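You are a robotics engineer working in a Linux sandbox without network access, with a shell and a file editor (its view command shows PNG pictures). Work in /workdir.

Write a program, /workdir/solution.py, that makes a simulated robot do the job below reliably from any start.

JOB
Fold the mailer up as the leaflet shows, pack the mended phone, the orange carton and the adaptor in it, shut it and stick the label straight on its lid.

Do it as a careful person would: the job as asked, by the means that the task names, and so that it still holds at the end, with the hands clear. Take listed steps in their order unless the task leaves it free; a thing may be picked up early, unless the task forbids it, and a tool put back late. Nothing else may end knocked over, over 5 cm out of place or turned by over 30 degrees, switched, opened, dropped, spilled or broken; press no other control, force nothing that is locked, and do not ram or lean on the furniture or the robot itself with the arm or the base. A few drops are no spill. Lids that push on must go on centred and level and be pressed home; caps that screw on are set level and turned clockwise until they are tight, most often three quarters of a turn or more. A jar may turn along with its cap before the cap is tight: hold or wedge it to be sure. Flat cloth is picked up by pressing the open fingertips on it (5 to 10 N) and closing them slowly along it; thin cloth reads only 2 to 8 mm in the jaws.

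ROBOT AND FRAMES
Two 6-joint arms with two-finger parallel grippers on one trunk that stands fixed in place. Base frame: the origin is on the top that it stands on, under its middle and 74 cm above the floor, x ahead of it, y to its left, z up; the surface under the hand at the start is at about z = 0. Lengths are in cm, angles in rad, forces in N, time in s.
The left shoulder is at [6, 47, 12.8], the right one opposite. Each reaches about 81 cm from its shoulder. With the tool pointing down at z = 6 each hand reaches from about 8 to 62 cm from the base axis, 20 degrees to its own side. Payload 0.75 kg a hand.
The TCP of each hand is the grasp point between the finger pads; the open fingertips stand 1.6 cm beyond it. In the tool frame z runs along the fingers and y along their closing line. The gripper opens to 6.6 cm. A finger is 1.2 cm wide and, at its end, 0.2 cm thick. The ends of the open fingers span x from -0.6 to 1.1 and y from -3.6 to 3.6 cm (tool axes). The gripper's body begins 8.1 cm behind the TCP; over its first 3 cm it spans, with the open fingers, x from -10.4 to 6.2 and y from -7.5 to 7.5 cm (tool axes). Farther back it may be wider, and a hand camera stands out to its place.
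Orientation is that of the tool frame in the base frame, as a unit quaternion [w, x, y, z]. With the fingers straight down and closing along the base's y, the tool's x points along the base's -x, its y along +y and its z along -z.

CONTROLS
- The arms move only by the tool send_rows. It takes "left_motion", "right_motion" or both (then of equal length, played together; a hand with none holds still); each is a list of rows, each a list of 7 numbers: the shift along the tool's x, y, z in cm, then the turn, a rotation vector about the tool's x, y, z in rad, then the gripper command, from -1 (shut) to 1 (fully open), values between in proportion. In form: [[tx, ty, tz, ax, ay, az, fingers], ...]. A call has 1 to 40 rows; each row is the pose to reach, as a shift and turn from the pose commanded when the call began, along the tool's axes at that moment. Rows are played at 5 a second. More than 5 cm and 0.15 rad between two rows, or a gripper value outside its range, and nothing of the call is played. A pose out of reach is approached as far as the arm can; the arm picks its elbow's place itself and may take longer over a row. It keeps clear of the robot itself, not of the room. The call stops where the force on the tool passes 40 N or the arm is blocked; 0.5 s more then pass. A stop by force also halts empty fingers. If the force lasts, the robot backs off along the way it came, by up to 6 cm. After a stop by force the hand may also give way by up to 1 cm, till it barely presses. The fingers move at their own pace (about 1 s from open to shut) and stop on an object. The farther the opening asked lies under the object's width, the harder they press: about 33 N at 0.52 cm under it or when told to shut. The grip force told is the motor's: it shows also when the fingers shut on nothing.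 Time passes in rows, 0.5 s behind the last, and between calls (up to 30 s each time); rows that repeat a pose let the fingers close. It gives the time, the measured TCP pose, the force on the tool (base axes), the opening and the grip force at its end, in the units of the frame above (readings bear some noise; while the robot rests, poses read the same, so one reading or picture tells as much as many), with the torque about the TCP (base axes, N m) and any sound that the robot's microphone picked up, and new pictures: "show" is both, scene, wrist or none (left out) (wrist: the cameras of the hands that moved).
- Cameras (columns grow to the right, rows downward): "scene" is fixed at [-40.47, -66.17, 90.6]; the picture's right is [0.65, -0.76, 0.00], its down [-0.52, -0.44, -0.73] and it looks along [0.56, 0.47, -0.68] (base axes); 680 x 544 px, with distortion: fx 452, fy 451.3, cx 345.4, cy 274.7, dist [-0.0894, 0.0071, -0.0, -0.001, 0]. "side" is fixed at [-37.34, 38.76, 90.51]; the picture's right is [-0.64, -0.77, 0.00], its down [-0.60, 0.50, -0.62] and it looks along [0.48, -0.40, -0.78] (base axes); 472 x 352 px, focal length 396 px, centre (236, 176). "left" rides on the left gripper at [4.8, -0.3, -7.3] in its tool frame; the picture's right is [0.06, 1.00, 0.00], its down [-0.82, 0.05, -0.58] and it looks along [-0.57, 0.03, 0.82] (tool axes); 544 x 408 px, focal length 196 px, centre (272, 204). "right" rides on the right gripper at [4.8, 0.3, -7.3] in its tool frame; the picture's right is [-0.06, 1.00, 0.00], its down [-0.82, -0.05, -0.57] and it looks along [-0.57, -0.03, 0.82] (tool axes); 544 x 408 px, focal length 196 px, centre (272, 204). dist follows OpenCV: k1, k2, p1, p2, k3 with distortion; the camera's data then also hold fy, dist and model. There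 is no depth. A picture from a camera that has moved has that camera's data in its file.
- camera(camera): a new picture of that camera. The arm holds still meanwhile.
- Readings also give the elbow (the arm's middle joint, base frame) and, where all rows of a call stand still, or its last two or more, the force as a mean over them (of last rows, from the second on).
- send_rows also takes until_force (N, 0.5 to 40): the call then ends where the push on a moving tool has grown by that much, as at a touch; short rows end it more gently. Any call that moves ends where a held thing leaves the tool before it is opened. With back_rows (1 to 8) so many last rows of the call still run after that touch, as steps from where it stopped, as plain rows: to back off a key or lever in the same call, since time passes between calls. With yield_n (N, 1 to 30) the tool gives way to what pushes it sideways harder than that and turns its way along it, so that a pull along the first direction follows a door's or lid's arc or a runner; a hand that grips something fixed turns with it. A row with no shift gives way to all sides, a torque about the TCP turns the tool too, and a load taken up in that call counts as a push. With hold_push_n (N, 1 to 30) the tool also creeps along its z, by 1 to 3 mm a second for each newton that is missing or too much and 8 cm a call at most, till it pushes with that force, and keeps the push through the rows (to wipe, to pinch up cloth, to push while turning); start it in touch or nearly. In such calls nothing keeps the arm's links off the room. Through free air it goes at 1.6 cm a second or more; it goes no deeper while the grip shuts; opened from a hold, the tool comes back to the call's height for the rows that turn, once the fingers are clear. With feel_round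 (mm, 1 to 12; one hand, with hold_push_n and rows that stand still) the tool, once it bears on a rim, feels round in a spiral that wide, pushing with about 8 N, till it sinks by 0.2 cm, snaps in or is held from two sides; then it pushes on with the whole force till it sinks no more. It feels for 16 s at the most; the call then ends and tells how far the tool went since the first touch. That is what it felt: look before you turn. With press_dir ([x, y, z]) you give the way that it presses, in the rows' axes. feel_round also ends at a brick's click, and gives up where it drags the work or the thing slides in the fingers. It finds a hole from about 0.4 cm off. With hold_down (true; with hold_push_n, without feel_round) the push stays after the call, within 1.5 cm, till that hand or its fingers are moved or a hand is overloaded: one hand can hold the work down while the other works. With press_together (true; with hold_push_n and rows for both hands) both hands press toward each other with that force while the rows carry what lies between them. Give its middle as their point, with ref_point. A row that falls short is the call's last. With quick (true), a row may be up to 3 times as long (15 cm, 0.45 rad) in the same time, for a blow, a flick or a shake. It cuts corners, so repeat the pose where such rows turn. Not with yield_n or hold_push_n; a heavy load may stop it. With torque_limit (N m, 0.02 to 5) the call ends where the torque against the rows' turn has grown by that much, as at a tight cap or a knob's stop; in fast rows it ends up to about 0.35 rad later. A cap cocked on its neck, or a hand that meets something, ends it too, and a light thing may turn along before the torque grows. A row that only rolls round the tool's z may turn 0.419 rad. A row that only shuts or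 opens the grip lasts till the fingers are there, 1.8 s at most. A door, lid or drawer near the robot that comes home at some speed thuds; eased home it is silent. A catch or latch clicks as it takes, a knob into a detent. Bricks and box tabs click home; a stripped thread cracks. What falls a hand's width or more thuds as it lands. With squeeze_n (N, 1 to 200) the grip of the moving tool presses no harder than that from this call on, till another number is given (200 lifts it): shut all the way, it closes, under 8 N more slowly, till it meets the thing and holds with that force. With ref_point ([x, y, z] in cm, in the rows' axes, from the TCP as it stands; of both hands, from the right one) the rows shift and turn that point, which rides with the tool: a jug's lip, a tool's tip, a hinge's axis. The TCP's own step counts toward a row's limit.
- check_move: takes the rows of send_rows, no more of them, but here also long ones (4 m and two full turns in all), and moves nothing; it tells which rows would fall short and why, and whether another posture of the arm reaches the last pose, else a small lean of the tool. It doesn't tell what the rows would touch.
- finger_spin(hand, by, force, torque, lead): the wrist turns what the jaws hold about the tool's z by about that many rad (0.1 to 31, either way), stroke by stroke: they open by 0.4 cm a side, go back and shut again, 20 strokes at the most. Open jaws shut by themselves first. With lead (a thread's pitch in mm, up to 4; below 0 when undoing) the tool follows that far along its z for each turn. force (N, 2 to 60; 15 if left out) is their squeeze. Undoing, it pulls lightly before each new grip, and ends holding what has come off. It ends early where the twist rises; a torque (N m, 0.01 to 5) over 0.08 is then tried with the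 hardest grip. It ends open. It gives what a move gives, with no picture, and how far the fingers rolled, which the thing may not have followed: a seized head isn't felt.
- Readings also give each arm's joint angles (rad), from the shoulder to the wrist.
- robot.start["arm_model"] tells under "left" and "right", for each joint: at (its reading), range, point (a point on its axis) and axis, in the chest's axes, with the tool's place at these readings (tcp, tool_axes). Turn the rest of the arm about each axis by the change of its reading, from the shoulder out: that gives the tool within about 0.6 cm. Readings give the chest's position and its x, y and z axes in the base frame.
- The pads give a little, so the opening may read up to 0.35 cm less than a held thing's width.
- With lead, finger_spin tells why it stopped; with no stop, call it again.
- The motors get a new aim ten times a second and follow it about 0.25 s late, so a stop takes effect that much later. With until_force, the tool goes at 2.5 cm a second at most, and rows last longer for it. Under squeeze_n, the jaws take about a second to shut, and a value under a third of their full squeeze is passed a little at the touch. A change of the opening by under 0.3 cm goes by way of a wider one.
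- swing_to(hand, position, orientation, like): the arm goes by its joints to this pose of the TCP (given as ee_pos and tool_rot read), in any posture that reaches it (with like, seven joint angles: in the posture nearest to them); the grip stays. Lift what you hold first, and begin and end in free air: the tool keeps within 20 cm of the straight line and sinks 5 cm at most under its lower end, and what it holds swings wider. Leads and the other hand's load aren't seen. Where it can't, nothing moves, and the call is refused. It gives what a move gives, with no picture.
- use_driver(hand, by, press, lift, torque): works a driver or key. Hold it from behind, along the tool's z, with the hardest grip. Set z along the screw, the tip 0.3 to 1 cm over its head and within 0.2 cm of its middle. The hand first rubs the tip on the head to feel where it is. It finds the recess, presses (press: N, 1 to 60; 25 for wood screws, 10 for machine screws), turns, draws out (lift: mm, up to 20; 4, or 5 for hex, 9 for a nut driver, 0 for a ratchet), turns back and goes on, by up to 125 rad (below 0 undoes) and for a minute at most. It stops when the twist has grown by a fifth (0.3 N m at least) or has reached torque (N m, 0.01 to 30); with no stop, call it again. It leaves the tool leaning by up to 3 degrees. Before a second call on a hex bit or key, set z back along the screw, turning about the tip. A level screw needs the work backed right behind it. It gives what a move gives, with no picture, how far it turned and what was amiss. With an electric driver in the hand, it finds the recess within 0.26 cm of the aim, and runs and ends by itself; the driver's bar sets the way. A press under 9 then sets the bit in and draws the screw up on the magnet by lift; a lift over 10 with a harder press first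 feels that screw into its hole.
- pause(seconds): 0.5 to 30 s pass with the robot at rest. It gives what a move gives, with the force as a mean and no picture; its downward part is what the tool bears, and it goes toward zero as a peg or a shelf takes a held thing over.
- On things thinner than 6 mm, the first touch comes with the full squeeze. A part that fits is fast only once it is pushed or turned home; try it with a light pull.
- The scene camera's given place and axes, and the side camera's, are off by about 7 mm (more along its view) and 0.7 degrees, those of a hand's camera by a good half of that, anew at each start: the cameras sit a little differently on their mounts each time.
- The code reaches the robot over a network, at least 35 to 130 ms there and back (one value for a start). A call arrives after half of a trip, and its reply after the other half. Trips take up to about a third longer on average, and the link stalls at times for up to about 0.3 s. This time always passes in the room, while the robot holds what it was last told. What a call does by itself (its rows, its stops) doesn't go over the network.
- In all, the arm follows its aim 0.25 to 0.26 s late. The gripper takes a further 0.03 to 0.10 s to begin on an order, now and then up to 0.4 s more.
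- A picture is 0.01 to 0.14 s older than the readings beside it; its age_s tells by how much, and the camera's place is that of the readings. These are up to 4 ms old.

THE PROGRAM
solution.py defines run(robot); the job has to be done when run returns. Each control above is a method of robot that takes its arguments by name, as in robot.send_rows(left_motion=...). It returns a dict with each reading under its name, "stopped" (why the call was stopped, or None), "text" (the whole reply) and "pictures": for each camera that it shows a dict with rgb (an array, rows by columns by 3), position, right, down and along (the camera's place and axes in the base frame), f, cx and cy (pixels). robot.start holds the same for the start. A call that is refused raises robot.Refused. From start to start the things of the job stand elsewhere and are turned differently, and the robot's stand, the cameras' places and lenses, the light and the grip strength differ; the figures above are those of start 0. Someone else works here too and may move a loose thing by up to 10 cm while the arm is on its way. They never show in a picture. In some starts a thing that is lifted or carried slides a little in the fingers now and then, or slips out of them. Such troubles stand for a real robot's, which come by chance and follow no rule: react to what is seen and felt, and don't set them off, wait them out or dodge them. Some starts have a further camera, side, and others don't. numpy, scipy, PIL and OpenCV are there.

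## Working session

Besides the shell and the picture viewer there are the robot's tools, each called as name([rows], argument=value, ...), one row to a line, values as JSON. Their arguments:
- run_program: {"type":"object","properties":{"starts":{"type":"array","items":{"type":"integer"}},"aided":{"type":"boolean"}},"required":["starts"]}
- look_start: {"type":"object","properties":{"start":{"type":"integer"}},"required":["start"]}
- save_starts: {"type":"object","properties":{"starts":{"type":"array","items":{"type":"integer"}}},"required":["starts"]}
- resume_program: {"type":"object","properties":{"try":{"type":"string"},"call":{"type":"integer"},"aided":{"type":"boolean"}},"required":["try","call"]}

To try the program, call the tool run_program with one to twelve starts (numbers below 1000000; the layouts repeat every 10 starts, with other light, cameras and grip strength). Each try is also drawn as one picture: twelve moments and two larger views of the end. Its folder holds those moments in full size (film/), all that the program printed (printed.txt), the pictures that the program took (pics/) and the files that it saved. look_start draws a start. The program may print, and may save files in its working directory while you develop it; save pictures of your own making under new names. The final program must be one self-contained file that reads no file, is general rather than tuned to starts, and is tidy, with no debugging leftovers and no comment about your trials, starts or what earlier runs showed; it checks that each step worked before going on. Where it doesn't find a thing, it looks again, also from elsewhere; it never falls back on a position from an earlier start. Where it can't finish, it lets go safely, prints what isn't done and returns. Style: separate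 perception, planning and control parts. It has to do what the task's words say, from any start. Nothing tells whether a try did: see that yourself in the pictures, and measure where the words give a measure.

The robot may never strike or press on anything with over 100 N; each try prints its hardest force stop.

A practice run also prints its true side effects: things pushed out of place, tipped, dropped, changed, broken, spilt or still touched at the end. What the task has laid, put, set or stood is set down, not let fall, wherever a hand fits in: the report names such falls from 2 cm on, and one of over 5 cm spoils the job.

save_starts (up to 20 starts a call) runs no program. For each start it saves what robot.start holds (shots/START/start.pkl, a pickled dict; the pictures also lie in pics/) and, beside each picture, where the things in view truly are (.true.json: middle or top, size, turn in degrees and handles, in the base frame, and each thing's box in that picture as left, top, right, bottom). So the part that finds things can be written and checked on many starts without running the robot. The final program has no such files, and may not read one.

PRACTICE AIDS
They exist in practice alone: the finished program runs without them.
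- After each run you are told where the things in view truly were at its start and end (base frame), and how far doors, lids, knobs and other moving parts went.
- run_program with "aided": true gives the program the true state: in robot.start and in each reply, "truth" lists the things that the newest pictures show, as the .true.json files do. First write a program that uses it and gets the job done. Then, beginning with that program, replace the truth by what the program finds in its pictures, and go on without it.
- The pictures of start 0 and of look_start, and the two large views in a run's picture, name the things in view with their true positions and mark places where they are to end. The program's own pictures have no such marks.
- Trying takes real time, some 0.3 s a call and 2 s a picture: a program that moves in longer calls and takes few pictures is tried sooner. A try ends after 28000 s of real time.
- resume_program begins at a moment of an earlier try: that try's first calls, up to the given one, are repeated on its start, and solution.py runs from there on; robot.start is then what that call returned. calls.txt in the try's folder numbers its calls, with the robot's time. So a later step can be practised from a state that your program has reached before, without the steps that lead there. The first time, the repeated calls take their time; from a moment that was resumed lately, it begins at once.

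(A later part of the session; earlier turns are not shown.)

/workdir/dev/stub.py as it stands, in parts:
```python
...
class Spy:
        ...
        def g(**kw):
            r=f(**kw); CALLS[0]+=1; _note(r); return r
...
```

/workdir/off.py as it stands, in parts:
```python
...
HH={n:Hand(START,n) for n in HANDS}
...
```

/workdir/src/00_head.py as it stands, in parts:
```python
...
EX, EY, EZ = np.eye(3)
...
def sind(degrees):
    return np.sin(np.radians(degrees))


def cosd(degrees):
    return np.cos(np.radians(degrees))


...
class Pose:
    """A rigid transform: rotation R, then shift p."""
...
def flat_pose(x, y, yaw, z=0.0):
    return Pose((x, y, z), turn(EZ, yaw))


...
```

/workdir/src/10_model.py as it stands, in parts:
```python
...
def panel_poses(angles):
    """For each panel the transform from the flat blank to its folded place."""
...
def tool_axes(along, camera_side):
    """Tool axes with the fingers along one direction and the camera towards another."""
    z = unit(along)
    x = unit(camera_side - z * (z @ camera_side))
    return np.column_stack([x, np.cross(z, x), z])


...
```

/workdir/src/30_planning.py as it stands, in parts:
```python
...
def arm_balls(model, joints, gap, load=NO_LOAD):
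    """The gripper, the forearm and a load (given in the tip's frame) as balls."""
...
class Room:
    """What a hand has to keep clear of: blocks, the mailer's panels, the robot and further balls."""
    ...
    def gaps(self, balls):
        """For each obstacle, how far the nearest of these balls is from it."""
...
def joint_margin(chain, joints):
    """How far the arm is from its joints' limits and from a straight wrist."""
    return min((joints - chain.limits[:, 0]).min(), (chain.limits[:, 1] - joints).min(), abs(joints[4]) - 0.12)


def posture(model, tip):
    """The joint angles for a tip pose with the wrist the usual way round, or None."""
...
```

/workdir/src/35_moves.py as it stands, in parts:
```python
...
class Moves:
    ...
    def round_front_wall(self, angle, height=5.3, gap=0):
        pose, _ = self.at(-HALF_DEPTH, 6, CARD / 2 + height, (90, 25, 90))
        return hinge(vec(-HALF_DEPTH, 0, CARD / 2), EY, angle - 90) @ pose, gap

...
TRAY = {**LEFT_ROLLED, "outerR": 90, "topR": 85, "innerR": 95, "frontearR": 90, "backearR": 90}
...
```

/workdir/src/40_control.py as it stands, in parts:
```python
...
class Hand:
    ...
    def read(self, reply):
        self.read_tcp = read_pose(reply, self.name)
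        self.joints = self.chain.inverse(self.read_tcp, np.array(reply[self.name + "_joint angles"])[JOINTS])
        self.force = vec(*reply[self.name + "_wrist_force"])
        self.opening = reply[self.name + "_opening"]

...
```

```bash
cd /workdir; cat src/30_planning.py src/40_control.py
```

```text
# =============================================================================
# Planning: what is in the way, and paths round it
# =============================================================================

def _finger_balls():
    """(x, y, z, radius) of balls that fill a shut finger, in the tip's frame."""
    rows = [(0, 0.15, -0.4, 0.45), (0, 0.3, -1.2, 0.6)]
    for depth, columns in ((2.2, 2), (3.4, 2), (4.8, 2), (6.4, 3), (8.3, 3)):
        inner, outer = 0.073 * depth, min(0.23 + 0.34 * depth, 2.6)
        radius = (outer - inner) / 2 + 0.2
        for x in np.linspace(-min(0.5 + 0.31 * depth, 2.6) + radius, 0.5 + 0.33 * min(depth, 6.4) - radius, columns):
            rows.append((x, (inner + outer) / 2, -depth, radius))
    return np.array(rows)


FINGER_BALLS = _finger_balls()
BODY_BALLS = np.array([(x, y, -11.2, 1.7) for x in (-0.9, 1.4) for y in np.linspace(-6.1, 6.1, 6)]
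                      + [(3.5, 0, -9.9, 1.1), (5.2, 0, -9.7, 1.2)]
                      + [(0, 0, -depth, 3.4) for depth in (13.5, 16.5, 19.5, 22)]
                      + [(-5, 0, -14.3, 2.3), (-8.4, -0.6, -14, 2.4), (-8.4, 0.6, -14, 2.4)])
FINGERTIP_BALLS = 4


def hand_balls(tip, gap):
    """The gripper as balls; the first few are the fingers' ends."""
    finger = FINGER_BALLS + [0, gap / 2, 0, 0]
    balls = np.vstack([np.stack([finger, finger * [1, -1, 1, 1]], 1).reshape(-1, 4), BODY_BALLS])
    return np.c_[tip @ balls[:, :3], balls[:, 3]]


def ball_row(start, end, radius, count):
    return np.c_[np.linspace(start, end, count), np.full(count, radius)]


NO_LOAD = np.zeros((0, 4))


def arm_balls(model, joints, gap, load=NO_LOAD):
    """The gripper, the forearm and a load (given in the tip's frame) as balls."""
    tcp, points, _ = model.chain.links(joints + model.values[:6])
    foot = model.foot(model.values)
    tip = foot @ tcp @ TIP
    return np.vstack([hand_balls(tip, gap), ball_row(foot @ points[4], foot @ points[2], 3.6, 9)[1:],
                      np.c_[tip @ load[:, :3], load[:, 3]]])


TRUNK_BALLS = np.vstack([ball_row((0, 0, 1), (0, 0, 6), 4.9, 3), ball_row((-1, 0, 10), (-14, 0, 50), 2.8, 16)]
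                        + [[(6, 47 * s, 4, 11), (6, 47 * s, 12, 9)] for s in (1, -1)])
# The board behind the table, and the back corners, where the leaflet's stand and the tape are kept.
KEEP_OUT = {"board": Block.standing(69.5, 0, 0, (20, 200, 90)), "tape": Block.standing(55, 42, 0, (13, 30, 5)),
            "leaflet": Block(Pose((39, -50, 0), turn(EY, 30)) @ Pose((8, 0, 15)), (16, 51, 34))}


class Room:
    """What a hand has to keep clear of: blocks, the mailer's panels, the robot and further balls."""

    def __init__(self, blocks, mailer=None, angles=None, balls=()):
        self.blocks, self.balls = {**KEEP_OUT, **blocks}, np.vstack([TRUNK_BALLS, *balls])
        self.panels = {name: (mailer @ pose).inv() for name, pose in panel_poses(angles).items()} if mailer else {}

    def gaps(self, balls):
        """For each obstacle, how far the nearest of these balls is from it."""
        centres, radii = balls[:, :3], balls[:, 3]
        found = {"table": (centres[:, 2] - radii).min(),
                 "robot": (cdist(centres, self.balls[:, :3]) - radii[:, None] - self.balls[:, 3]).min()}
        for name, block in self.blocks.items():
            found[name] = (block.distances(centres) - radii).min()
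        for name, to_panel in self.panels.items():
            local = to_panel @ centres
            found[name] = (np.hypot(beside_panel(name, local), local[:, 2] - CARD / 2) - CARD / 2 - radii).min()
        return found

    def clearance(self, balls, but=()):
        return min(gap for name, gap in self.gaps(balls).items() if name not in but)


def joint_margin(chain, joints):
    """How far the arm is from its joints' limits and from a straight wrist."""
    return min((joints - chain.limits[:, 0]).min(), (chain.limits[:, 1] - joints).min(), abs(joints[4]) - 0.12)


def posture(model, tip):
    """The joint angles for a tip pose with the wrist the usual way round, or None."""
    chain = model.chain
    waist = chain.home[0] + np.radians(heading(tip.p - chain.points[0]) - heading(chain.tcp.p - chain.points[0]))
    for roll in (0, 2, -2):
        joints = model.joints_for(tip, vec(waist, 0.1, 2.0, 0, 1.0, roll))
        joints[[3, 5]] = wrap(joints[[3, 5]], 2 * np.pi)
        if np.abs(model.tip(joints).minus(tip)).max() < 0.02 and joints[4] > 0:
            return joints if joint_margin(chain, joints) > 0.04 else None
    return None


JOINT_REACH = vec(45, 45, 35, 20, 22, 11)


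def plan_route(model, start, goal, gap, room, load=NO_LOAD, margin=1.5):
    """Joint angles that lead from start to goal through free air, or None.

    Two trees grow towards each other. Near its ends the route may be as close
    to things as the ends are themselves.
    """
    def apart(a, b):
        return np.linalg.norm((a - b) * JOINT_REACH, axis=-1)

    ends = [(q, min(room.clearance(arm_balls(model, q, gap, load)) - 0.2, margin)) for q in (start, goal)]

    def free(q):
        needed = min([margin] + [least + 0.1 * apart(q, end) for end, least in ends])
        return joint_margin(model.chain, q) > 0.03 and room.clearance(arm_balls(model, q, gap, load)) >= needed

    def advance(a, b, limit=np.inf):
        """The farthest free point on the way from a to b."""
        count, last = int(apart(a, b) / 1.2) + 1, a
        for k in range(1, count + 1):
            q = a + (b - a) * k / count
            if k * 1.2 > limit or not free(q):
                return last
            last = q
        return b

    def shorten(route):
        """Leaves out corners, and cuts across those that stay."""
        for cut in (0.5, 0.3, 0.2):
            k = 0
            while k < len(route) - 2:
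                far = next((j for j in range(len(route) - 1, k + 1, -1) if advance(route[k], route[j]) is route[j]), k + 1)
                route = route[:k + 1] + route[far:]
                k += 1
            for k in range(len(route) - 2, 0, -1):
                a, b = (route[k] + (route[k + side] - route[k]) * cut for side in (-1, 1))
                if advance(a, b) is b:
                    route = route[:k] + [a, b] + route[k + 1:]
        return route[1:]

    random = np.random.default_rng(0)
    trees = [[[start]], [[goal]]]
    for attempt in range(600):
        grown, other = trees[attempt % 2], trees[1 - attempt % 2]
        target = start if attempt == 0 else start + (goal - start) * random.random() + random.normal(
            0, 8 + attempt / 20, 6) / JOINT_REACH - [0, 0.1, 0.2, 0, 0, 0]
        branch = min(grown, key=lambda path: apart(path[-1], target))
        branch = branch + [advance(branch[-1], target, 15)]
        grown.append(branch)
        meeting = min(other, key=lambda path: apart(path[-1], branch[-1]))
        reached = advance(meeting[-1], branch[-1])
        if reached is branch[-1]:
            return shorten((branch + meeting[::-1])[::1 if attempt % 2 == 0 else -1])
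        other.append(meeting + [reached])
    return None


# =============================================================================
# Control
# =============================================================================

HANDS = {"left": 1, "right": -1}
ROW_TIME = 0.2


def read_pose(reply, hand):
    w, x, y, z = reply[hand + "_tool_rot"]
    return Pose(reply[hand + "_ee_pos"], Rotation.from_quat([x, y, z, w]).as_matrix())


class Hand:
    """One arm: its model, its latest readings, what it was told and what is wanted of it."""

    def __init__(self, start, name):
        self.name, self.side, self.moves = name, HANDS[name], Moves(HANDS[name])
        self.chain = Chain(start, name)
        camera = View(start["pictures"][name], name).pose
        self.model = ArmModel(self.chain, read_pose(start, name).inv() @ camera)
        self.read(start)
        self.accept_place()
        self.gap, self.load, self.push_depth = self.opening, NO_LOAD, 0.0

    def read(self, reply):
        self.read_tcp = read_pose(reply, self.name)
        self.joints = self.chain.inverse(self.read_tcp, np.array(reply[self.name + "_joint angles"])[JOINTS])
        self.force = vec(*reply[self.name + "_wrist_force"])
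        self.opening = reply[self.name + "_opening"]

    def guess_aim(self):
        """After a stop the robot aims at where it stood; from there it has sagged a little."""
        sag, play = self.chain.sag_and_play(self.joints)
        self.aim, self.aim_known = self.chain.forward(self.joints - np.clip(0, sag - play, sag + play)), False

    def accept_place(self):
        self.guess_aim()
        self.wanted, self.lean, self.push = self.joints.copy(), np.zeros(6), np.zeros(3)

    @property
    def tip(self):
        return self.model.tip(self.joints)

    @property
    def goal(self):
        return self.model.tip(self.wanted)

    def balls(self):
        return arm_balls(self.model, self.joints, self.opening, self.load)

    def aim_for(self, joints):
        """The TCP pose to command so that the joints, with their sag and friction, get to these angles."""
        step = joints - self.wanted
        self.lean = np.where(np.abs(step) > 3e-4, np.sign(step), self.lean)
        self.wanted = joints
        sag, play = self.chain.sag_and_play(joints)
        lead = self.chain.deflection(joints, self.push, self.push_depth)
        self.lean = np.where(np.abs(lead) > 0.2 * play, np.sign(lead), self.lean)
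        return self.chain.forward(joints - sag + self.lean * play + lead)

    def solve(self, tip, seed):
        joints, limits = self.model.joints_for(tip, seed), self.chain.limits
        if (np.abs(self.model.tip(joints).minus(tip)).max() > 0.02
                or (joints < limits[:, 0] + 0.04).any() or (joints > limits[:, 1] - 0.04).any()):
            raise Failed(f"the {self.name} hand cannot reach {tip.p.round(1)}")
        return joints

    def line(self, waypoints, speed):
        """Rows (joints, opening) along straight lines through waypoints (tip pose, opening)."""
        rows, pose, joints, gap = [], self.goal, self.wanted, self.gap
        for end, end_gap in waypoints:
            delta = end.minus(pose)
            count = int(max(np.linalg.norm(delta[:3]) / min(speed * ROW_TIME, 3.0), np.linalg.norm(delta[3:]) / 0.1,
                            abs(end_gap - gap) / 1.4)) + 1
            for k in range(1, count + 1):
                joints = self.solve(pose.nudged(delta * k / count), joints)
                rows.append((joints, gap + (end_gap - gap) * k / count))
            pose, gap = end, end_gap
        return rows

    def through(self, route, gap, speed):
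        """Rows along straight lines in joint space."""
        rows, joints = [], self.wanted
        for end in route:
            count = int(np.linalg.norm((end - joints) * JOINT_REACH) / (speed * ROW_TIME)) + 1
            rows += [(joints + (end - joints) * k / count, gap) for k in range(1, count + 1)]
            joints = end
        return rows


class Rig:
    """Both arms, the cameras and the microphone."""

    def __init__(self, robot):
        self.robot = robot
        self.hands = {name: Hand(robot.start, name) for name in HANDS}
        self.fixed_cameras = {name: None for name in robot.start["pictures"] if name not in HANDS}
        self.clicks = 0

    def call(self, control, **arguments):
        try:
            reply = getattr(self.robot, control)(**arguments)
        except self.robot.Refused as refusal:
            raise Failed(f"{control} was refused: {refusal}") from None
        if control != "camera":
            for hand in self.hands.values():
                hand.read(reply)
        self.clicks += sum(line.count("click") for line in reply["text"].split("\n") if "heard" in line)
        return reply

    def look(self, name):
        view = View(self.call("camera", camera=name)["pictures"][name], name)
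        view.arms = np.vstack([hand.balls() for hand in self.hands.values()])
        if name in HANDS:
            hand = self.hands[name]
            view.joints, view.opening, view.pose = hand.joints, hand.opening, hand.model.camera(hand.joints)
        else:
            view.pose = self.fixed_cameras[name] or view.pose
        return view

    def look_all(self):
        return [self.look(name) for name in [*self.fixed_cameras, *self.hands]]

    def wait(self, seconds):
        self.call("pause", seconds=seconds)

    def swing(self, hand, tip):
        """Goes through free air by the joints; this also makes the commanded pose known."""
        joints = hand.model.joints_for(tip, hand.wanted)
        aim = hand.aim_for(joints)
        x, y, z, w = Rotation.from_matrix(aim.R).as_quat().tolist()
        reply = self.call("swing_to", hand=hand.name, position=aim.p.tolist(), orientation=[w, x, y, z],
                          like=np.insert(joints, 2, 0.0).tolist())
        hand.aim, hand.aim_known = aim, True
        if reply["stopped"]:
            hand.accept_place()
            raise Failed(f"the {hand.name} hand was stopped: {reply['stopped']}")

    def play(self, paths):
        """Plays rows (joints, opening) for one hand or both together."""
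        rows, last = [], {hand: hand.aim for hand in paths}
        for k in range(max(len(path) for path in paths.values())):
            row = {hand: path[min(k, len(path) - 1)] for hand, path in paths.items()}
            aims = {hand: hand.aim_for(joints) for hand, (joints, _) in row.items()}
            steps = {hand: aims[hand].minus(last[hand]) for hand in paths}
            parts = int(max(max(np.linalg.norm(d[:3]) / 4.8, np.linalg.norm(d[3:]) / 0.145) for d in steps.values())) + 1
            rows += [{hand: (last[hand].nudged(steps[hand] * i / parts), row[hand][1]) for hand in paths}
                     for i in range(1, parts + 1)]
            last = aims
        try:
            while rows:
                rows = self.send(rows)
        except Failed:
            for hand in self.hands.values():
                hand.accept_place()
            raise

    def send(self, rows):
        """Sends the first of these rows {hand: (aim, opening)} and gives back those that are left."""
        motions = {}
        for hand in rows[0]:
            to_tool, motion = hand.aim.inv(), []
            for row in rows[:40]:
                hand.aim, hand.gap = row[hand]
                step = to_tool @ hand.aim
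                motion.append([*step.p.tolist(), *logm(step.R).tolist(), float(np.clip(2 * hand.gap / FULL_OPENING - 1, -1, 1))])
            motions[hand.name + "_motion"] = motion
        reply = self.call("send_rows", **motions)
        if reply["stopped"] and "left the tool" in reply["stopped"] and not any(len(hand.load) for hand in rows[0]):
            # A panel that slides off empty fingers is no reason to stop.
            rows = rows[int(re.search(r"stopped in row (\d+)", reply["text"]).group(1)) - 1:]
            for hand in rows[0]:
                hand.guess_aim()
            return [{hand: (hand.aim.nudged(aim.minus(hand.aim) / 2), gap) for hand, (aim, gap) in rows[0].items()}] + rows
        if reply["stopped"] or "out of reach" in reply["text"]:
            raise Failed(f"a move ended early: {reply['stopped'] or 'out of reach'}")
        return rows[40:]
```

```bash
cd /workdir; cat src/20_vision.py src/25_track.py; cat dev/stub.py off.py show.py
```

```text
# =============================================================================
# Perception
# =============================================================================

CARD_OVER_TABLE = 0.36  # in log(green / red)


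class View:
    """A picture with its lens, its camera's pose and a few colour measures."""

    def __init__(self, picture, name):
        self.name, self.rgb = name, picture["rgb"]
        self.joints = self.opening = self.arms = None
        axes = np.array([picture["right"], picture["down"], picture["along"]], float).T
        self.pose = Pose(picture["position"], Rotation.from_matrix(axes).as_matrix())
        self.focal = vec(picture["f"], picture.get("fy", picture["f"]))
        self.centre = vec(picture["cx"], picture["cy"]) - 0.5
        self.dist = None if picture.get("dist") is None else np.array(picture["dist"], float)
        smooth = cv2.GaussianBlur(self.rgb.astype(np.float32), (0, 0), 0.7) + 4
        self.red = smooth[..., 0]
        self.green = np.log(smooth[..., 1] / self.red)
        self.blue = np.log(smooth[..., 2] / self.red)

    def project(self, points, pose=None):
        pose = pose or self.pose
        local = (np.asarray(points, float) - pose.p) @ pose.R
        x = local[..., :2] / np.maximum(local[..., 2:], 0.3)
        if self.dist is not None:
            k1, k2, p1, p2, k3 = self.dist
            r2 = np.minimum((x * x).sum(-1, keepdims=True), 2.0)
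            x = (x * (1 + k1 * r2 + k2 * r2 ** 2 + k3 * r2 ** 3)
                 + 2 * x[..., :1] * x[..., 1:] * [p1, p2] + (r2 + 2 * x * x) * [p2, p1])
        return x * self.focal + self.centre

    def depth(self, points, pose=None):
        pose = pose or self.pose
        return (np.asarray(points, float) - pose.p) @ pose.R[:, 2]

    def normals(self, points, along, outward, pose=None):
        """Pixels of edge points, and the edges' outward normals in the picture."""
        pixels = self.project(points, pose)
        tangent = self.project(points + 0.05 * along, pose) - pixels
        tangent /= np.linalg.norm(tangent, axis=1, keepdims=True) + 1e-9
        normal = np.c_[tangent[:, 1], -tangent[:, 0]]
        side = ((self.project(points + 0.05 * outward, pose) - pixels) * normal).sum(1)
        return pixels, normal * np.sign(side)[:, None]


def sample(image, pixels, outside=np.nan):
    return map_coordinates(image, [pixels[..., 1], pixels[..., 0]], order=1, cval=outside)


def best_step(response, offsets):
    """For each row of edge responses: the strongest one's offset, and its strength."""
    rows = np.arange(len(response))
    liking = np.exp(-0.5 * (offsets / offsets[-1]) ** 2)
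    k = np.clip((response * liking).argmax(1), 1, len(offsets) - 2)
    a, b, c = response[rows, k - 1], response[rows, k], response[rows, k + 1]
    fraction = np.clip(0.5 * (a - c) / np.minimum(a - 2 * b + c, -1e-6), -1, 1)
    return offsets[k] + fraction * (offsets[1] - offsets[0]), b


def robust_fit(residuals, x, noise, prior_information, rounds=4):
    """Gauss-Newton with outliers played down and a zero-mean prior on x."""
    for _ in range(rounds):
        r, jac = jacobian(residuals, x)
        weight = 0.25 / noise ** 2 / (1 + (r / (2 * noise)) ** 2) ** 2
        information = jac.T @ (jac * weight[:, None])
        x = x - np.linalg.solve(information + prior_information, jac.T @ (weight * r) + prior_information @ x)
    return x, information, residuals(x)


# ---- the hand camera's mount, from the fingers that it sees ----

def finger_edges(opening):
    """Points on the fingers' outlines in the TCP frame, with the edges' directions and outsides."""
    rows = []
    for s in (1, -1):
        inner, outer = opening / 2 + 0.05, opening / 2 + FINGER_END
        rows += [((x, s * inner, 0), (1, 0, 0), (0, -s, 1)) for x in np.linspace(-0.25, 0.25, 5)]
        for start, along, outward, length in (((-0.5, s * inner, 0), (-0.306, s * 0.073, -1), (-1, -s, 0), 3.5),
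                                              ((0.5, s * outer, 0), (0.233, s * 0.343, -1), (1, s * 0.3, 0.5), 2.5)):
            rows += [(start + t * vec(*along), along, outward) for t in np.linspace(0.4, length, 10)]
    points, along, outward = (np.array(column, float) for column in zip(*rows))
    return TIP @ points, along, outward


def fit_mount(views, mount):
    """The mount's error, from pictures taken with the fingers open."""
    view = views[0]
    red = np.max([v.red for v in views], axis=0)
    points, along, outward = finger_edges(view.opening)
    prior = np.diag(ArmModel.SPREAD[11:] ** -2.0)
    best = None
    for lead in (0.0, 1.3, -1.3):
        x = np.r_[lead * mount.R[:, 2], 0, 0, 0]
        for reach, noise in ((30, 8), (24, 4), (12, 2), (6, 1), (3, 0.5), (3, 0.3)):
            pixels, normal = view.normals(points, along, outward, mount.nudged(x))
            offsets = np.arange(-reach - 1, reach + 1.1, 0.5)
            profile = sample(red, pixels[:, None] + normal[:, None] * offsets[:, None], 0)
            offset, strength = best_step(profile[:, 4:] - profile[:, :-4], offsets[2:-2])
            found, normal = pixels + normal * offset[:, None], normal * (strength > 20)[:, None]
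            x, _, r = robust_fit(lambda d: ((view.project(points, mount.nudged(d)) - found) * normal).sum(1),
                                 x, noise, prior)
        share = np.mean((np.abs(r) < 0.8) & (strength > 20))
        if best is None or share > best[1]:
            best = x, share
    return best


# ---- the flat blank ----

def top_view(view, centre, half, scale, z):
    """Pixels of the picture that show a square of the plane at height z."""
    ticks = np.arange(-half, half, 1 / scale)
    grid = np.stack(np.broadcast_arrays(centre[0] + ticks[None, :], centre[1] + ticks[:, None], z), -1)
    pixels = view.project(grid)
    pixels[view.depth(grid) < 2] = -10
    return pixels


def table_tone(green):
    """The table's log(green / red), from a mix of table and card pixels."""
    bins = np.arange(-1.0, 0.3, 0.02)
    counts = np.convolve(np.histogram(green, bins)[0], [1, 2, 3, 2, 1], "same").astype(float)
    gap = round(CARD_OVER_TABLE / 0.02)
    return bins[np.argmax(counts[:-gap] * (counts[gap:] + 0.01 * counts.max()))] + 0.01


def find_blank(views):
    """The flat blank's rough pose, by sliding its shape over the table. Also how well it fits."""
    centre, half, scale, size = vec(26, -4), 56, 2, 34
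    evidence = 0
    for view in views:
        pixels = top_view(view, centre, half, scale, CARD)
        green, red = sample(view.green, pixels), sample(view.red, pixels, 0)
        lit = (red > 80) & np.isfinite(green)
        near = lit[(half - 28) * scale:(half + 28) * scale, (half - 28) * scale:(half + 28) * scale]
        if near.sum() < 2000:
            continue
        green = green - table_tone(green[(half - 28) * scale:(half + 28) * scale,
                                         (half - 28) * scale:(half + 28) * scale][near])
        evidence = evidence + lit * ((np.abs(green - CARD_OVER_TABLE) < 0.1) * 1.0 - (np.abs(green) < 0.15))
    best = None
    for yaw in np.arange(-180, 180, 3.0):
        shape = np.zeros((2 * size * scale + 1,) * 2, np.uint8)
        for outline in OUTLINES.values():
            corners = ((flat_pose(size, size, yaw) @ outline)[:, :2] * scale * 16).round().astype(np.int32)
            cv2.fillPoly(shape, [corners], 1, shift=4)
        template = 2.0 * shape - cv2.dilate(shape, np.ones((13, 13)))
        scores = cv2.matchTemplate(np.float32(evidence), np.float32(template), cv2.TM_CCORR)
        _, score, _, place = cv2.minMaxLoc(scores)
        score /= np.abs(template).sum() * len(views)
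        if best is None or score > best[1]:
            best = flat_pose(*(centre - half + size + vec(*place) / scale), yaw), score
    return best


ON_RIM = np.all([beside_panel(name, EDGE_POINTS + 0.7 * EDGE_OUTWARD) > 0 for name in PANELS], axis=0)


def fit_camera_to_blank(view, guess, spread):
    """The camera's pose in the flat blank's frame, the information on it, and the edge points matched."""
    rim, along, outward = EDGE_POINTS[ON_RIM], EDGE_ALONG[ON_RIM], EDGE_OUTWARD[ON_RIM]
    prior = np.diag(np.repeat([spread, spread / 25], 3) ** -2.0)
    x = np.zeros(6)
    for reach, noise in ((36, 10), (24, 6), (16, 3), (8, 1.5), (5, 0.7), (3, 0.4)):
        if reach > 8 + 20 * spread:
            continue
        pose = guess.nudged(x)
        points = rim - np.outer(np.sign(((pose.p - rim) * outward).sum(1)), EZ) * CARD / 2
        pixels, normal = view.normals(points, along, outward, pose)
        offsets = np.arange(-reach - 3, reach + 3.1, 0.5)
        line = pixels[:, None] + normal[:, None] * offsets[:, None]
        green, red = sample(view.green, line), sample(view.red, line, 0)
        drop = green[:, :-12] - green[:, 12:]
        plausible = (red[:, :-12] > 90) & (red[:, 12:] > 70) & (drop > 0.2) & (drop < 0.52)
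        offset, strength = best_step(np.where(plausible, green[:, 4:-8] - green[:, 8:-4], 0), offsets[6:-6])
        good = (strength > 0.1) & (view.depth(points, pose) > 3)
        if good.sum() < 30:
            return guess, np.zeros((6, 6)), 0
        found = pixels + normal * offset[:, None]
        x, information, r = robust_fit(
            lambda d: ((view.project(points[good], guess.nudged(d)) - found[good]) * normal[good]).sum(1),
            x, noise, prior)
    return guess.nudged(x), information, int((np.abs(r) < 1).sum())


class Calibration:
    """Joint estimate of both arms' errors and of the blank's pose, from pictures of the blank."""

    def __init__(self, models, blank):
        self.models, self.blank = models, blank
        self.mounts, self.sightings, self.misfits = {}, [], []

    def add_hand(self, hand, views):
        """Takes in a hand camera's pictures. Tells whether they agree with the estimate."""
        model = self.models[hand]
        error, share = fit_mount(views, model.nominal_mount)
        if share > 0.6:
            self.mounts[hand] = model.values[11:] = error
        for view in views:
            guess = self.blank.inv() @ model.camera(view.joints)
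            pose, information, matched = fit_camera_to_blank(view, guess, 1.0 if self.sightings else 2.0)
            if matched >= 50:
                floor = np.diag(np.repeat([0.04, 0.0015], 3) ** 2)
                whitening = np.linalg.cholesky(np.linalg.inv(np.linalg.inv(information + 1e-3 * np.eye(6)) + floor)).T
                self.sightings.append((hand, view.joints, pose, whitening))
                self.misfits = self.solve()
        good = sum(sighting[0] == hand and misfit < 3 for sighting, misfit in zip(self.sightings, self.misfits))
        return share > 0.6 and good >= len(views) - 1

    def fixed_camera(self, view):
        """A fixed camera's corrected pose."""
        pose, _, _ = fit_camera_to_blank(view, self.blank.inv() @ view.pose, 0.7)
        return self.blank @ pose

    def solve(self):
        """Updates the models and the blank's pose; gives each sighting's misfit in standard deviations."""
        hands = list(self.models)

        def residuals(x):
            values = dict(zip(hands, x[3:].reshape(2, -1)))
            to_blank = flat_pose(*x[:3]).inv()
            seen = [whitening @ (to_blank @ self.models[hand].camera(joints, values[hand])).minus(pose)
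                    for hand, joints, pose, whitening in self.sightings]
            mounts = [(values[hand][11:] - error) / np.repeat([0.04, 0.004], 3) for hand, error in self.mounts.items()]
            return np.concatenate(seen + mounts)

        x = np.r_[self.blank.p[:2], self.blank.yaw, np.concatenate([m.values for m in self.models.values()])]
        prior = np.diag(np.r_[[1e-6] * 3, np.tile(ArmModel.SPREAD ** -2.0, 2)])
        for tolerance in (100, 30, 8, 3, 3):
            r, jac = jacobian(residuals, x)
            weight = 1 / (1 + (r / tolerance) ** 2)
            x = x - np.linalg.solve(jac.T @ (jac * weight[:, None]) + prior, jac.T @ (weight * r) + prior @ x)
        self.blank = flat_pose(*x[:3])
        for hand, values in zip(hands, x[3:].reshape(2, -1)):
            self.models[hand].values = values.copy()
        return np.sqrt((r[:6 * len(self.sightings)].reshape(-1, 6) ** 2).mean(1))



class Mailer:
    def __init__(self):
        self.pose, self.angles = None, {}


# ---------------- development harness ----------------
import pickle, time, os, sys, traceback, copy
np.set_printoptions(precision=2, suppress=True, linewidth=200)
TRUTH={}; T0=time.time(); CALLS=[0]; NOW={}; CLOCK=[0]; SEEN={}
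SHORT={'mailer lid':'lid','mailer tuck flap':'tuck','mailer back wall':'back','mailer front wall':'front'}
for _s,_n in(('left','L'),('right','R')):
    for _a,_b in(('lid wing','wing'),('back ear','backear'),('front ear','frontear'),('inner wall','inner'),('outer wall','outer'),('wall top','top')): SHORT[f'mailer {_s} {_a}']=_b+_n
LONG={'phone':'mended phone','carton':'orange carton','adaptor':'adaptor'}
PREV=[None]
def _note(reply):
    CLOCK[0]=reply.get('clock',CLOCK[0])
    odd=[l for l in reply['text'].split('\n') if l and not l.startswith(('taken','clock','left_','right_','chest','left joints allow','right joints allow','stops so far'))]
    if odd and CALLS[0]: print('   >> call',CALLS[0],' | '.join(odd)[:90],*([PREV[0],'->',[reply.get(h+'_wrist_force') for h in HANDS]] if reply.get('stopped') else []))
    if 'left_wrist_force' in reply: PREV[0]=[reply.get(h+'_wrist_force') for h in HANDS]
    for t in reply.get('truth') or []:
        TRUTH[t['name']]=t; SEEN[t['name']]=CALLS[0]
        if 'now' in t: NOW[SHORT[t['name']]]=t['now']
class Spy:
    def __init__(s,r): s._r=r; s.start=r.start; s.Refused=r.Refused
    def __getattr__(s,n):
        f=getattr(s._r,n)
        def g(**kw):
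            r=f(**kw); CALLS[0]+=1; _note(r); return r
        return g
def true_mailer():
    t=TRUTH['mailer']; tilt=t['tilt']; yaw=t['yaw']+90; c=vec(*t['centre'])
    base=float(np.degrees(np.arcsin(np.clip((c[2]-.15)/6.15,0,1)))) if tilt>2 else 0
    return flat_pose(*(c[:2]-6.15*(1-cosd(base))*vec(cosd(yaw),sind(yaw))),yaw),{**NOW,'base':base}
def true_item(n): t=TRUTH[LONG[n]]; return Block.standing(*t['centre'][:2],t['yaw']+90,ITEMS[n])
def true_label():
    t=TRUTH['label']; F=flat_pose(*t['centre'][:2],t['yaw']+90,7.5)
    return F@Pose((-(4.5-t['size'][1]/2),0,0)) if t['size'][1]<8.5 else F
def fmt(a): return ' '.join(f'{k}={v:.0f}' for k,v in a.items() if abs(v)>1.5)
def plain(o):
    if isinstance(o,Pose): return ('@Pose',o.p,o.R)
    if isinstance(o,Block): return ('@Block',plain(o.pose),o.size)
    if isinstance(o,Hand): return ('@Hand',o.name)
    if isinstance(o,View): return ('@View',dict(name=o.name,png=cv2.imencode('.png',o.rgb)[1],pose=plain(o.pose),focal=o.focal,centre=o.centre,dist=o.dist,joints=o.joints,opening=o.opening,arms=o.arms))
    if isinstance(o,dict): return {k:plain(v) for k,v in o.items()}
    if isinstance(o,(list,tuple,set)): return type(o)(plain(v) for v in o)
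    return o
def unplain(o,hands=None):
    if isinstance(o,tuple) and o and isinstance(o[0],str) and o[0][0]=='@':
        if o[0]=='@Pose': return Pose(o[1],o[2])
        if o[0]=='@Block': return Block(unplain(o[1]),o[2])
        if o[0]=='@Hand': return hands[o[1]]
        d=o[1]; P=unplain(d['pose'])
        v=View(dict(rgb=cv2.imdecode(d['png'],1),position=P.p,right=P.R[:,0],down=P.R[:,1],along=P.R[:,2],f=d['focal'][0],fy=d['focal'][1],cx=d['centre'][0]+.5,cy=d['centre'][1]+.5,dist=d['dist']),d['name'])
        v.joints,v.opening,v.arms=d['joints'],d['opening'],d['arms']; return v
    if isinstance(o,dict): return {k:unplain(v,hands) for k,v in o.items()}
    if isinstance(o,(list,tuple,set)): return type(o)(unplain(v,hands) for v in o)
    return o
JOB=[None]; STEP=['']
def dump(kind,**d):
    j=JOB[0]
    pickle.dump(plain(dict(d,kind=kind,step=STEP[0],truth=dict(TRUTH),now=dict(NOW),age={k:CALLS[0]-c for k,c in SEEN.items()},mailer=dict(j.mailer.__dict__),blocks=j.blocks,
        tips={n:h.tip for n,h in j.rig.hands.items()},values={n:h.model.values for n,h in j.rig.hands.items()})),open(f'obs_{CALLS[0]:04d}_{kind}.pkl','wb'))
def save_state(job,number,first):
    S=dict(number=number,calls=CALLS[0],start=first,now=dict(NOW),truth=dict(TRUTH),seen=dict(SEEN),mailer=job.mailer.__dict__,fixed=job.rig.fixed_cameras,clicks=job.rig.clicks,
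      job={k:v for k,v in job.__dict__.items() if k not in('rig','left','right','mailer','phases')},
      hands={n:dict({k:v for k,v in h.__dict__.items() if k not in('chain','model','moves')},values=h.model.values) for n,h in job.rig.hands.items()})
    pickle.dump(plain(S),open(f'state_{number:02d}.pkl','wb'))
def load_state(robot,path):
    S=pickle.load(open('/workdir/runs/'+path,'rb')); spy=Spy(robot); spy.start=S['start']; job=Job(spy); S=unplain(S,job.rig.hands)
    CALLS[0]=S['calls']; NOW.update(S['now']); TRUTH.update(S['truth']); SEEN.update(S['seen']); job.__dict__.update(S['job']); job.mailer.__dict__.update(S['mailer'])
    job.rig.fixed_cameras,job.rig.clicks=S['fixed'],S['clicks']
    for n,h in job.rig.hands.items(): h.model.values=S['hands'][n].pop('values'); h.__dict__.update(S['hands'][n])
    return job,S['number'],S['start']
RESUME=None; STOP=99; USE_TRUTH={'mailer','items','label'}; MAXFAIL=2
def wrap_perception():
    g=globals()
    for meth in('track','search'):
        def f(self,views,*a,_real=getattr(Mailer,meth,None),_n=meth,**k):
            dump(_n,views=views,args=a); msg=''; r=True
            if _real and 'mailer' not in USE_TRUTH: t=time.time(); r=_real(self,views,*a,**k); msg=f' [{r} {time.time()-t:.1f}s]'
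            if self.pose is None: return r
            if 'mailer' in TRUTH:
                P,A=true_mailer()
                if 'mailer' in USE_TRUTH: self.pose,self.angles=P,A
                else:
                    e=self.pose.minus(P); msg+=f' ERR {e[:2]} {np.degrees(e[5]):.1f} '+' '.join(f'{k}{self.angles.get(k,0)-v:+.0f}' for k,v in A.items() if abs(self.angles.get(k,0)-v)>5)
                print(f'  c{CALLS[0]} {P.p[:2]} {P.yaw:.0f} t{TRUTH["mailer"]["tilt"]}',fmt({k:v for k,v in A.items() if abs(v-LAST.get(k,0))>2.5}),msg); LAST.update({k:v for k,v in A.items() if abs(v-LAST.get(k,0))>2.5})
            else: print(f'  c{CALLS[0]} {self.pose.p[:2]} {self.pose.yaw:.0f}',fmt({k:v for k,v in self.angles.items() if abs(v-LAST.get(k,0))>2.5}),msg); LAST.update({k:v for k,v in self.angles.items() if abs(v-LAST.get(k,0))>2.5})
            return r
        setattr(Mailer,meth,f)
    def item(name,views,*a,_real=g.get('locate_item')):
        dump('item'+name,views=views,args=a)
        if 'items' in USE_TRUTH: return true_item(name) if LONG[name] in TRUTH else None
        r=_real(name,views,*a); t=true_item(name) if LONG[name] in TRUTH else None
        print('  ',name,None if r is None else (r.pose.p.round(1),round(r.pose.yaw)),'' if t is None or r is None else f'ERR {(r.pose.p-t.pose.p)[:2]} {wrap(r.pose.yaw-t.pose.yaw,180):.0f}'); return r
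    def label(views,*a,_real=g.get('locate_label')):
        dump('label',views=views,args=a)
        if 'label' in USE_TRUTH: return true_label() if 'label' in TRUTH else None
        r=_real(views,*a); t=true_label() if 'label' in TRUTH else None
        print('   label',None if r is None else (r.p.round(1),round(r.yaw)),'' if t is None or r is None else f'ERR {(r.p-t.p)[:2]} {wrap(r.yaw-t.yaw):.0f}'); return r
    g['locate_item'],g['locate_label']=item,label
LAST={}
def run(robot):
    wrap_perception()
    if RESUME: job,begin,first=load_state(robot,RESUME)
    else: _note(robot.start); job,begin,first=Job(Spy(robot)),0,robot.start
    JOB[0]=job; steps=job.steps(); FIRST[0]=first
    for number,step in list(enumerate(steps))[begin:STOP]:
        save_state(job,number,first); STEP[0]=step[0]; print(f'## {number} {step[0][:26]} c{CALLS[0]} {CLOCK[0]:.0f}s')
        try: job.attempt(*step,tries=MAXFAIL)
        except Failed as e: print('GIVEN UP',e); break
        except Exception: traceback.print_exc(file=sys.stdout); return
    else:
        save_state(job,number+1,first); print('END call',CALLS[0])
        if STOP>len(steps): job.stand_back(False)
    for n in list(LONG.values())+['label']:
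        if n in TRUTH and job.mailer.pose: t=TRUTH[n]; print(n,(job.mailer.pose.inv()@vec(*t['centre'])).round(1),round(wrap(t['yaw']-job.mailer.pose.yaw,180)),t['tilt'],t['foot_top_z'],end='; ')

def brief(h,t,cams=('side',),keys=None):
    j=JOB[0]
    for c in cams:
        if c in j.rig.fixed_cameras or c in j.rig.hands: j.rig.look(c)
    P,A=true_mailer(); Bi=P.inv(); s=h.moves.suffix; e=(Bi@h.tip).minus(Bi@h.goal)
    print(f'  c{CALLS[0]}',t,'tip',(Bi@h.tip).p.round(1),'err',e[:3].round(1),'F',(Bi.R@h.force).round(0),'w',h.opening,
          ' '.join(f'{k[:6]}={A.get(k,0):.0f}' for k in keys or ('outer'+s,'top'+s,'inner'+s,'front','back')),P.p[:2].round(1),round(P.yaw,1),TRUTH['mailer']['tilt'],'clk',j.rig.clicks)
FIRST=[None]
def mark(n): save_state(JOB[0],n,FIRST[0]); print('mark',n,'call',CALLS[0])
EXP=None
_run=run
def run(robot):
    if not EXP: return _run(robot)
    wrap_perception(); job,begin,FIRST[0]=load_state(robot,RESUME); JOB[0]=job
    try: EXP(job)
    except Exception: traceback.print_exc(file=sys.stdout)
import glob,pickle,json,time
exec(''.join(open(f).read() for f in sorted(glob.glob('/workdir/src/[0-5]*.py'))))
np.set_printoptions(precision=2, suppress=True, linewidth=200)
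START=pickle.load(open('/workdir/shots/2/start.pkl','rb'))
HH={n:Hand(START,n) for n in HANDS}
NAMES={'mended phone':'phone','orange carton':'carton','adaptor':'adaptor'}
def truth_of(s):
    T={}
    for k in (s%10,s%10+10):
        for f in glob.glob(f'/workdir/shots/{k}/pics/*.true.json'):
            for t in json.load(open(f))['things']: T.setdefault(t['name'],t)
    return T
def layout(s):
    T=truth_of(s); m=T['mailer']; l=T['label']; F=flat_pose(*l['centre'][:2],l['yaw']+90)
    return flat_pose(*m['centre'][:2],m['yaw']+90),{v:Block.standing(*T[k]['centre'][:2],T[k]['yaw']+90,ITEMS[v]) for k,v in NAMES.items()},F
def gp(room,balls,n=3,but=('table',)):
    g=room.gaps(balls); return ' '.join(f'{k} {g[k]:.1f}' for k in sorted((k for k in g if k not in but),key=g.get)[:n])
import sys,pickle,cv2,numpy as np
# usage: show.py run cams scale calls...
run,cams,scale=sys.argv[1],sys.argv[2].split(','),float(sys.argv[3])
import glob
rows=[]
for c in sys.argv[4:]:
    f=sorted(glob.glob(f'/workdir/runs/{run}/obs_{int(c):04d}_*.pkl'))[0]; d=pickle.load(open(f,'rb'))
    ims=[]
    for v in d['views']:
        if v[1]['name'] in cams:
            im=cv2.imdecode(v[1]['png'],1)[...,::-1]
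            if v[1]['name']=='scene': im=im[120:390,230:590]
            if v[1]['name']=='side': im=im[30:240,80:360]
            im=cv2.resize(im,(int(544*scale),int(408*scale)),interpolation=cv2.INTER_CUBIC if im.shape[1]<544*scale else cv2.INTER_AREA).copy(); cv2.putText(im,f'{c} {v[1]["name"]}',(4,14),0,.5,(0,255,255),1); ims.append(im)
    rows.append(np.hstack(ims))
w=max(r.shape[1] for r in rows)
cv2.imwrite('/workdir/pics/a.png',np.vstack([np.pad(r,((0,0),(0,w-r.shape[1]),(0,0))) for r in rows]))
```

```bash
cd /workdir; cat > /tmp/t1.py <<'E'
exec(open('/workdir/off.py').read())
L,R=HH['left'],HH['right']
for place in (flat_pose(23,5,0),flat_pose(23,3,5),flat_pose(22,8,-10)):
  hold=place@R.moves.round_front_wall(87)[0]
  qh=posture(R.model,hold); hb=arm_balls(R.model,qh,0.3)
  for v,tilt,cs in ((2,20,1),(4,20,1),(5,20,1),(4,30,1),(2,30,1),(2,35,1),(4,35,1),(2,20,-1),(0,20,-1)):
    out=[]
    for lid,tk in ((5,0),(0,40),(-3,80),(-5,100),(-5,116)):
        axes=tool_axes(-EX*cosd(tilt)-EY*sind(tilt),cs*EY)
        ang={**TRAY,'lid':lid,'tuck':tk,'wingL':98,'wingR':98}
        tip=place@panel_poses({'back':85,'lid':lid,'tuck':tk})['tuck']@Pose((28.8,v,.15),axes)
        q=posture(L.model,tip)
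        if q is None: out.append('none'); continue
        room=Room({},place,ang,[hb]); g=room.gaps(arm_balls(L.model,q,0.3))
        out.append(f"m{joint_margin(L.chain,q):.2f} rob{g['robot']:.1f} wL{g['wingL']:.1f}")
    print(v,tilt,cs,out)
E
python3 /tmp/t1.py
```

```text
2 20 1 ['m0.85 rob11.7 wL4.3', 'm0.81 rob6.9 wL6.9', 'm0.92 rob0.2 wL3.7', 'm0.90 rob-0.0 wL2.5', 'm0.62 rob3.1 wL1.8']
4 20 1 ['m0.87 rob12.7 wL4.3', 'm0.79 rob8.6 wL5.7', 'm0.92 rob1.7 wL2.6', 'm0.86 rob1.5 wL1.0', 'm0.61 rob4.6 wL0.3']
5 20 1 ['m0.87 rob13.2 wL4.3', 'm0.79 rob9.5 wL5.1', 'm0.92 rob2.5 wL2.3', 'm0.82 rob2.3 wL0.3', 'm0.60 rob5.2 wL-0.4']
4 30 1 ['m1.03 rob12.9 wL4.4', 'm0.55 rob10.0 wL5.3', 'm0.73 rob4.2 wL2.1', 'm0.74 rob4.1 wL0.2', 'm0.69 rob6.5 wL-0.6']
2 30 1 ['m1.03 rob11.8 wL4.3', 'm0.57 rob8.3 wL6.5', 'm0.74 rob2.5 wL2.8', 'm0.81 rob2.3 wL1.3', 'm0.71 rob5.2 wL0.7']
2 35 1 ['m0.94 rob11.9 wL4.3', 'm0.44 rob9.0 wL6.1', 'm0.65 rob3.7 wL2.3', 'm0.76 rob3.5 wL0.8', 'm0.65 rob6.1 wL0.2']
4 35 1 ['m0.95 rob12.9 wL4.7', 'm0.43 rob10.5 wL5.1', 'm0.64 rob5.5 wL1.9', 'm0.69 rob5.4 wL-0.2', 'm0.64 rob7.6 wL-0.7']
2 20 -1 ['m0.57 rob11.7 wL4.3', 'm0.14 rob6.6 wL7.0', 'm0.52 rob1.7 wL3.8', 'm0.78 rob1.9 wL2.6', 'm0.62 rob4.8 wL1.9']
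0 20 -1 ['m0.53 rob10.9 wL4.4', 'm0.13 rob5.0 wL7.7', 'm0.49 rob-0.0 wL5.1', 'm0.75 rob0.4 wL4.3', 'm0.64 rob2.8 wL3.8']
2 20 1 ['m0.87 rob11.7 wL4.3', 'm0.89 rob6.9 wL6.9', 'm1.02 rob0.2 wL3.7', 'm0.84 rob-0.0 wL2.5', 'm0.60 rob3.1 wL1.8']
4 20 1 ['m0.88 rob12.7 wL4.3', 'm0.87 rob8.6 wL5.7', 'm1.02 rob1.7 wL2.6', 'm0.83 rob1.5 wL1.0', 'm0.58 rob4.6 wL0.3']
5 20 1 ['m0.89 rob13.2 wL4.3', 'm0.86 rob9.5 wL5.1', 'm1.02 rob2.5 wL2.3', 'm0.82 rob2.3 wL0.3', 'm0.57 rob5.2 wL-0.4']
4 30 1 ['m0.98 rob12.9 wL4.4', 'm0.63 rob10.0 wL5.3', 'm0.85 rob4.2 wL2.1', 'm0.86 rob4.1 wL0.2', 'm0.67 rob6.5 wL-0.6']
2 30 1 ['m0.99 rob11.8 wL4.3', 'm0.64 rob8.3 wL6.5', 'm0.85 rob2.5 wL2.8', 'm0.93 rob2.3 wL1.3', 'm0.69 rob5.2 wL0.7']
2 35 1 ['m0.89 rob11.9 wL4.3', 'm0.51 rob9.0 wL6.1', 'm0.76 rob3.7 wL2.3', 'm0.87 rob3.5 wL0.8', 'm0.74 rob6.1 wL0.2']
4 35 1 ['m0.89 rob12.9 wL4.7', 'm0.50 rob10.5 wL5.1', 'm0.76 rob5.5 wL1.9', 'm0.80 rob5.4 wL-0.2', 'm0.72 rob7.6 wL-0.7']
2 20 -1 ['m0.44 rob11.7 wL4.3', 'none', 'm0.49 rob1.7 wL3.8', 'm0.70 rob1.9 wL2.6', 'm0.60 rob4.8 wL1.9']
0 20 -1 ['m0.41 rob10.9 wL4.4', 'none', 'm0.46 rob-0.0 wL5.1', 'm0.67 rob0.4 wL4.3', 'm0.62 rob2.8 wL3.8']
2 20 1 ['m0.82 rob11.7 wL4.3', 'm0.70 rob6.9 wL6.9', 'm0.74 rob0.2 wL3.7', 'm0.74 rob-0.0 wL2.5', 'm0.65 rob3.1 wL1.8']
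4 20 1 ['m0.82 rob12.7 wL4.3', 'm0.68 rob8.6 wL5.7', 'm0.72 rob1.7 wL2.6', 'm0.67 rob1.5 wL1.0', 'm0.63 rob4.6 wL0.3']
5 20 1 ['m0.82 rob13.2 wL4.3', 'm0.67 rob9.5 wL5.1', 'm0.71 rob2.5 wL2.3', 'm0.63 rob2.3 wL0.3', 'm0.62 rob5.2 wL-0.4']
4 30 1 ['m0.96 rob12.9 wL4.4', 'm0.48 rob10.0 wL5.3', 'm0.52 rob4.2 wL2.1', 'm0.57 rob4.1 wL0.2', 'm0.49 rob6.5 wL-0.6']
2 30 1 ['m0.97 rob11.8 wL4.3', 'm0.48 rob8.3 wL6.5', 'm0.54 rob2.5 wL2.8', 'm0.64 rob2.3 wL1.3', 'm0.52 rob5.2 wL0.7']
2 35 1 ['m1.03 rob11.9 wL4.3', 'm0.39 rob9.0 wL6.1', 'm0.45 rob3.7 wL2.3', 'm0.54 rob3.5 wL0.8', 'm0.38 rob6.1 wL0.2']
4 35 1 ['m1.02 rob12.9 wL4.7', 'm0.40 rob10.5 wL5.1', 'm0.42 rob5.5 wL1.9', 'm0.50 rob5.4 wL-0.2', 'm0.34 rob7.6 wL-0.7']
2 20 -1 ['m0.78 rob11.7 wL4.3', 'm0.42 rob6.6 wL7.0', 'm0.56 rob1.7 wL3.8', 'm0.72 rob1.9 wL2.6', 'm0.65 rob4.8 wL1.9']
0 20 -1 ['m0.74 rob10.9 wL4.4', 'm0.38 rob5.0 wL7.7', 'm0.55 rob-0.0 wL5.1', 'm0.79 rob0.4 wL4.3', 'm0.67 rob2.8 wL3.8']
```

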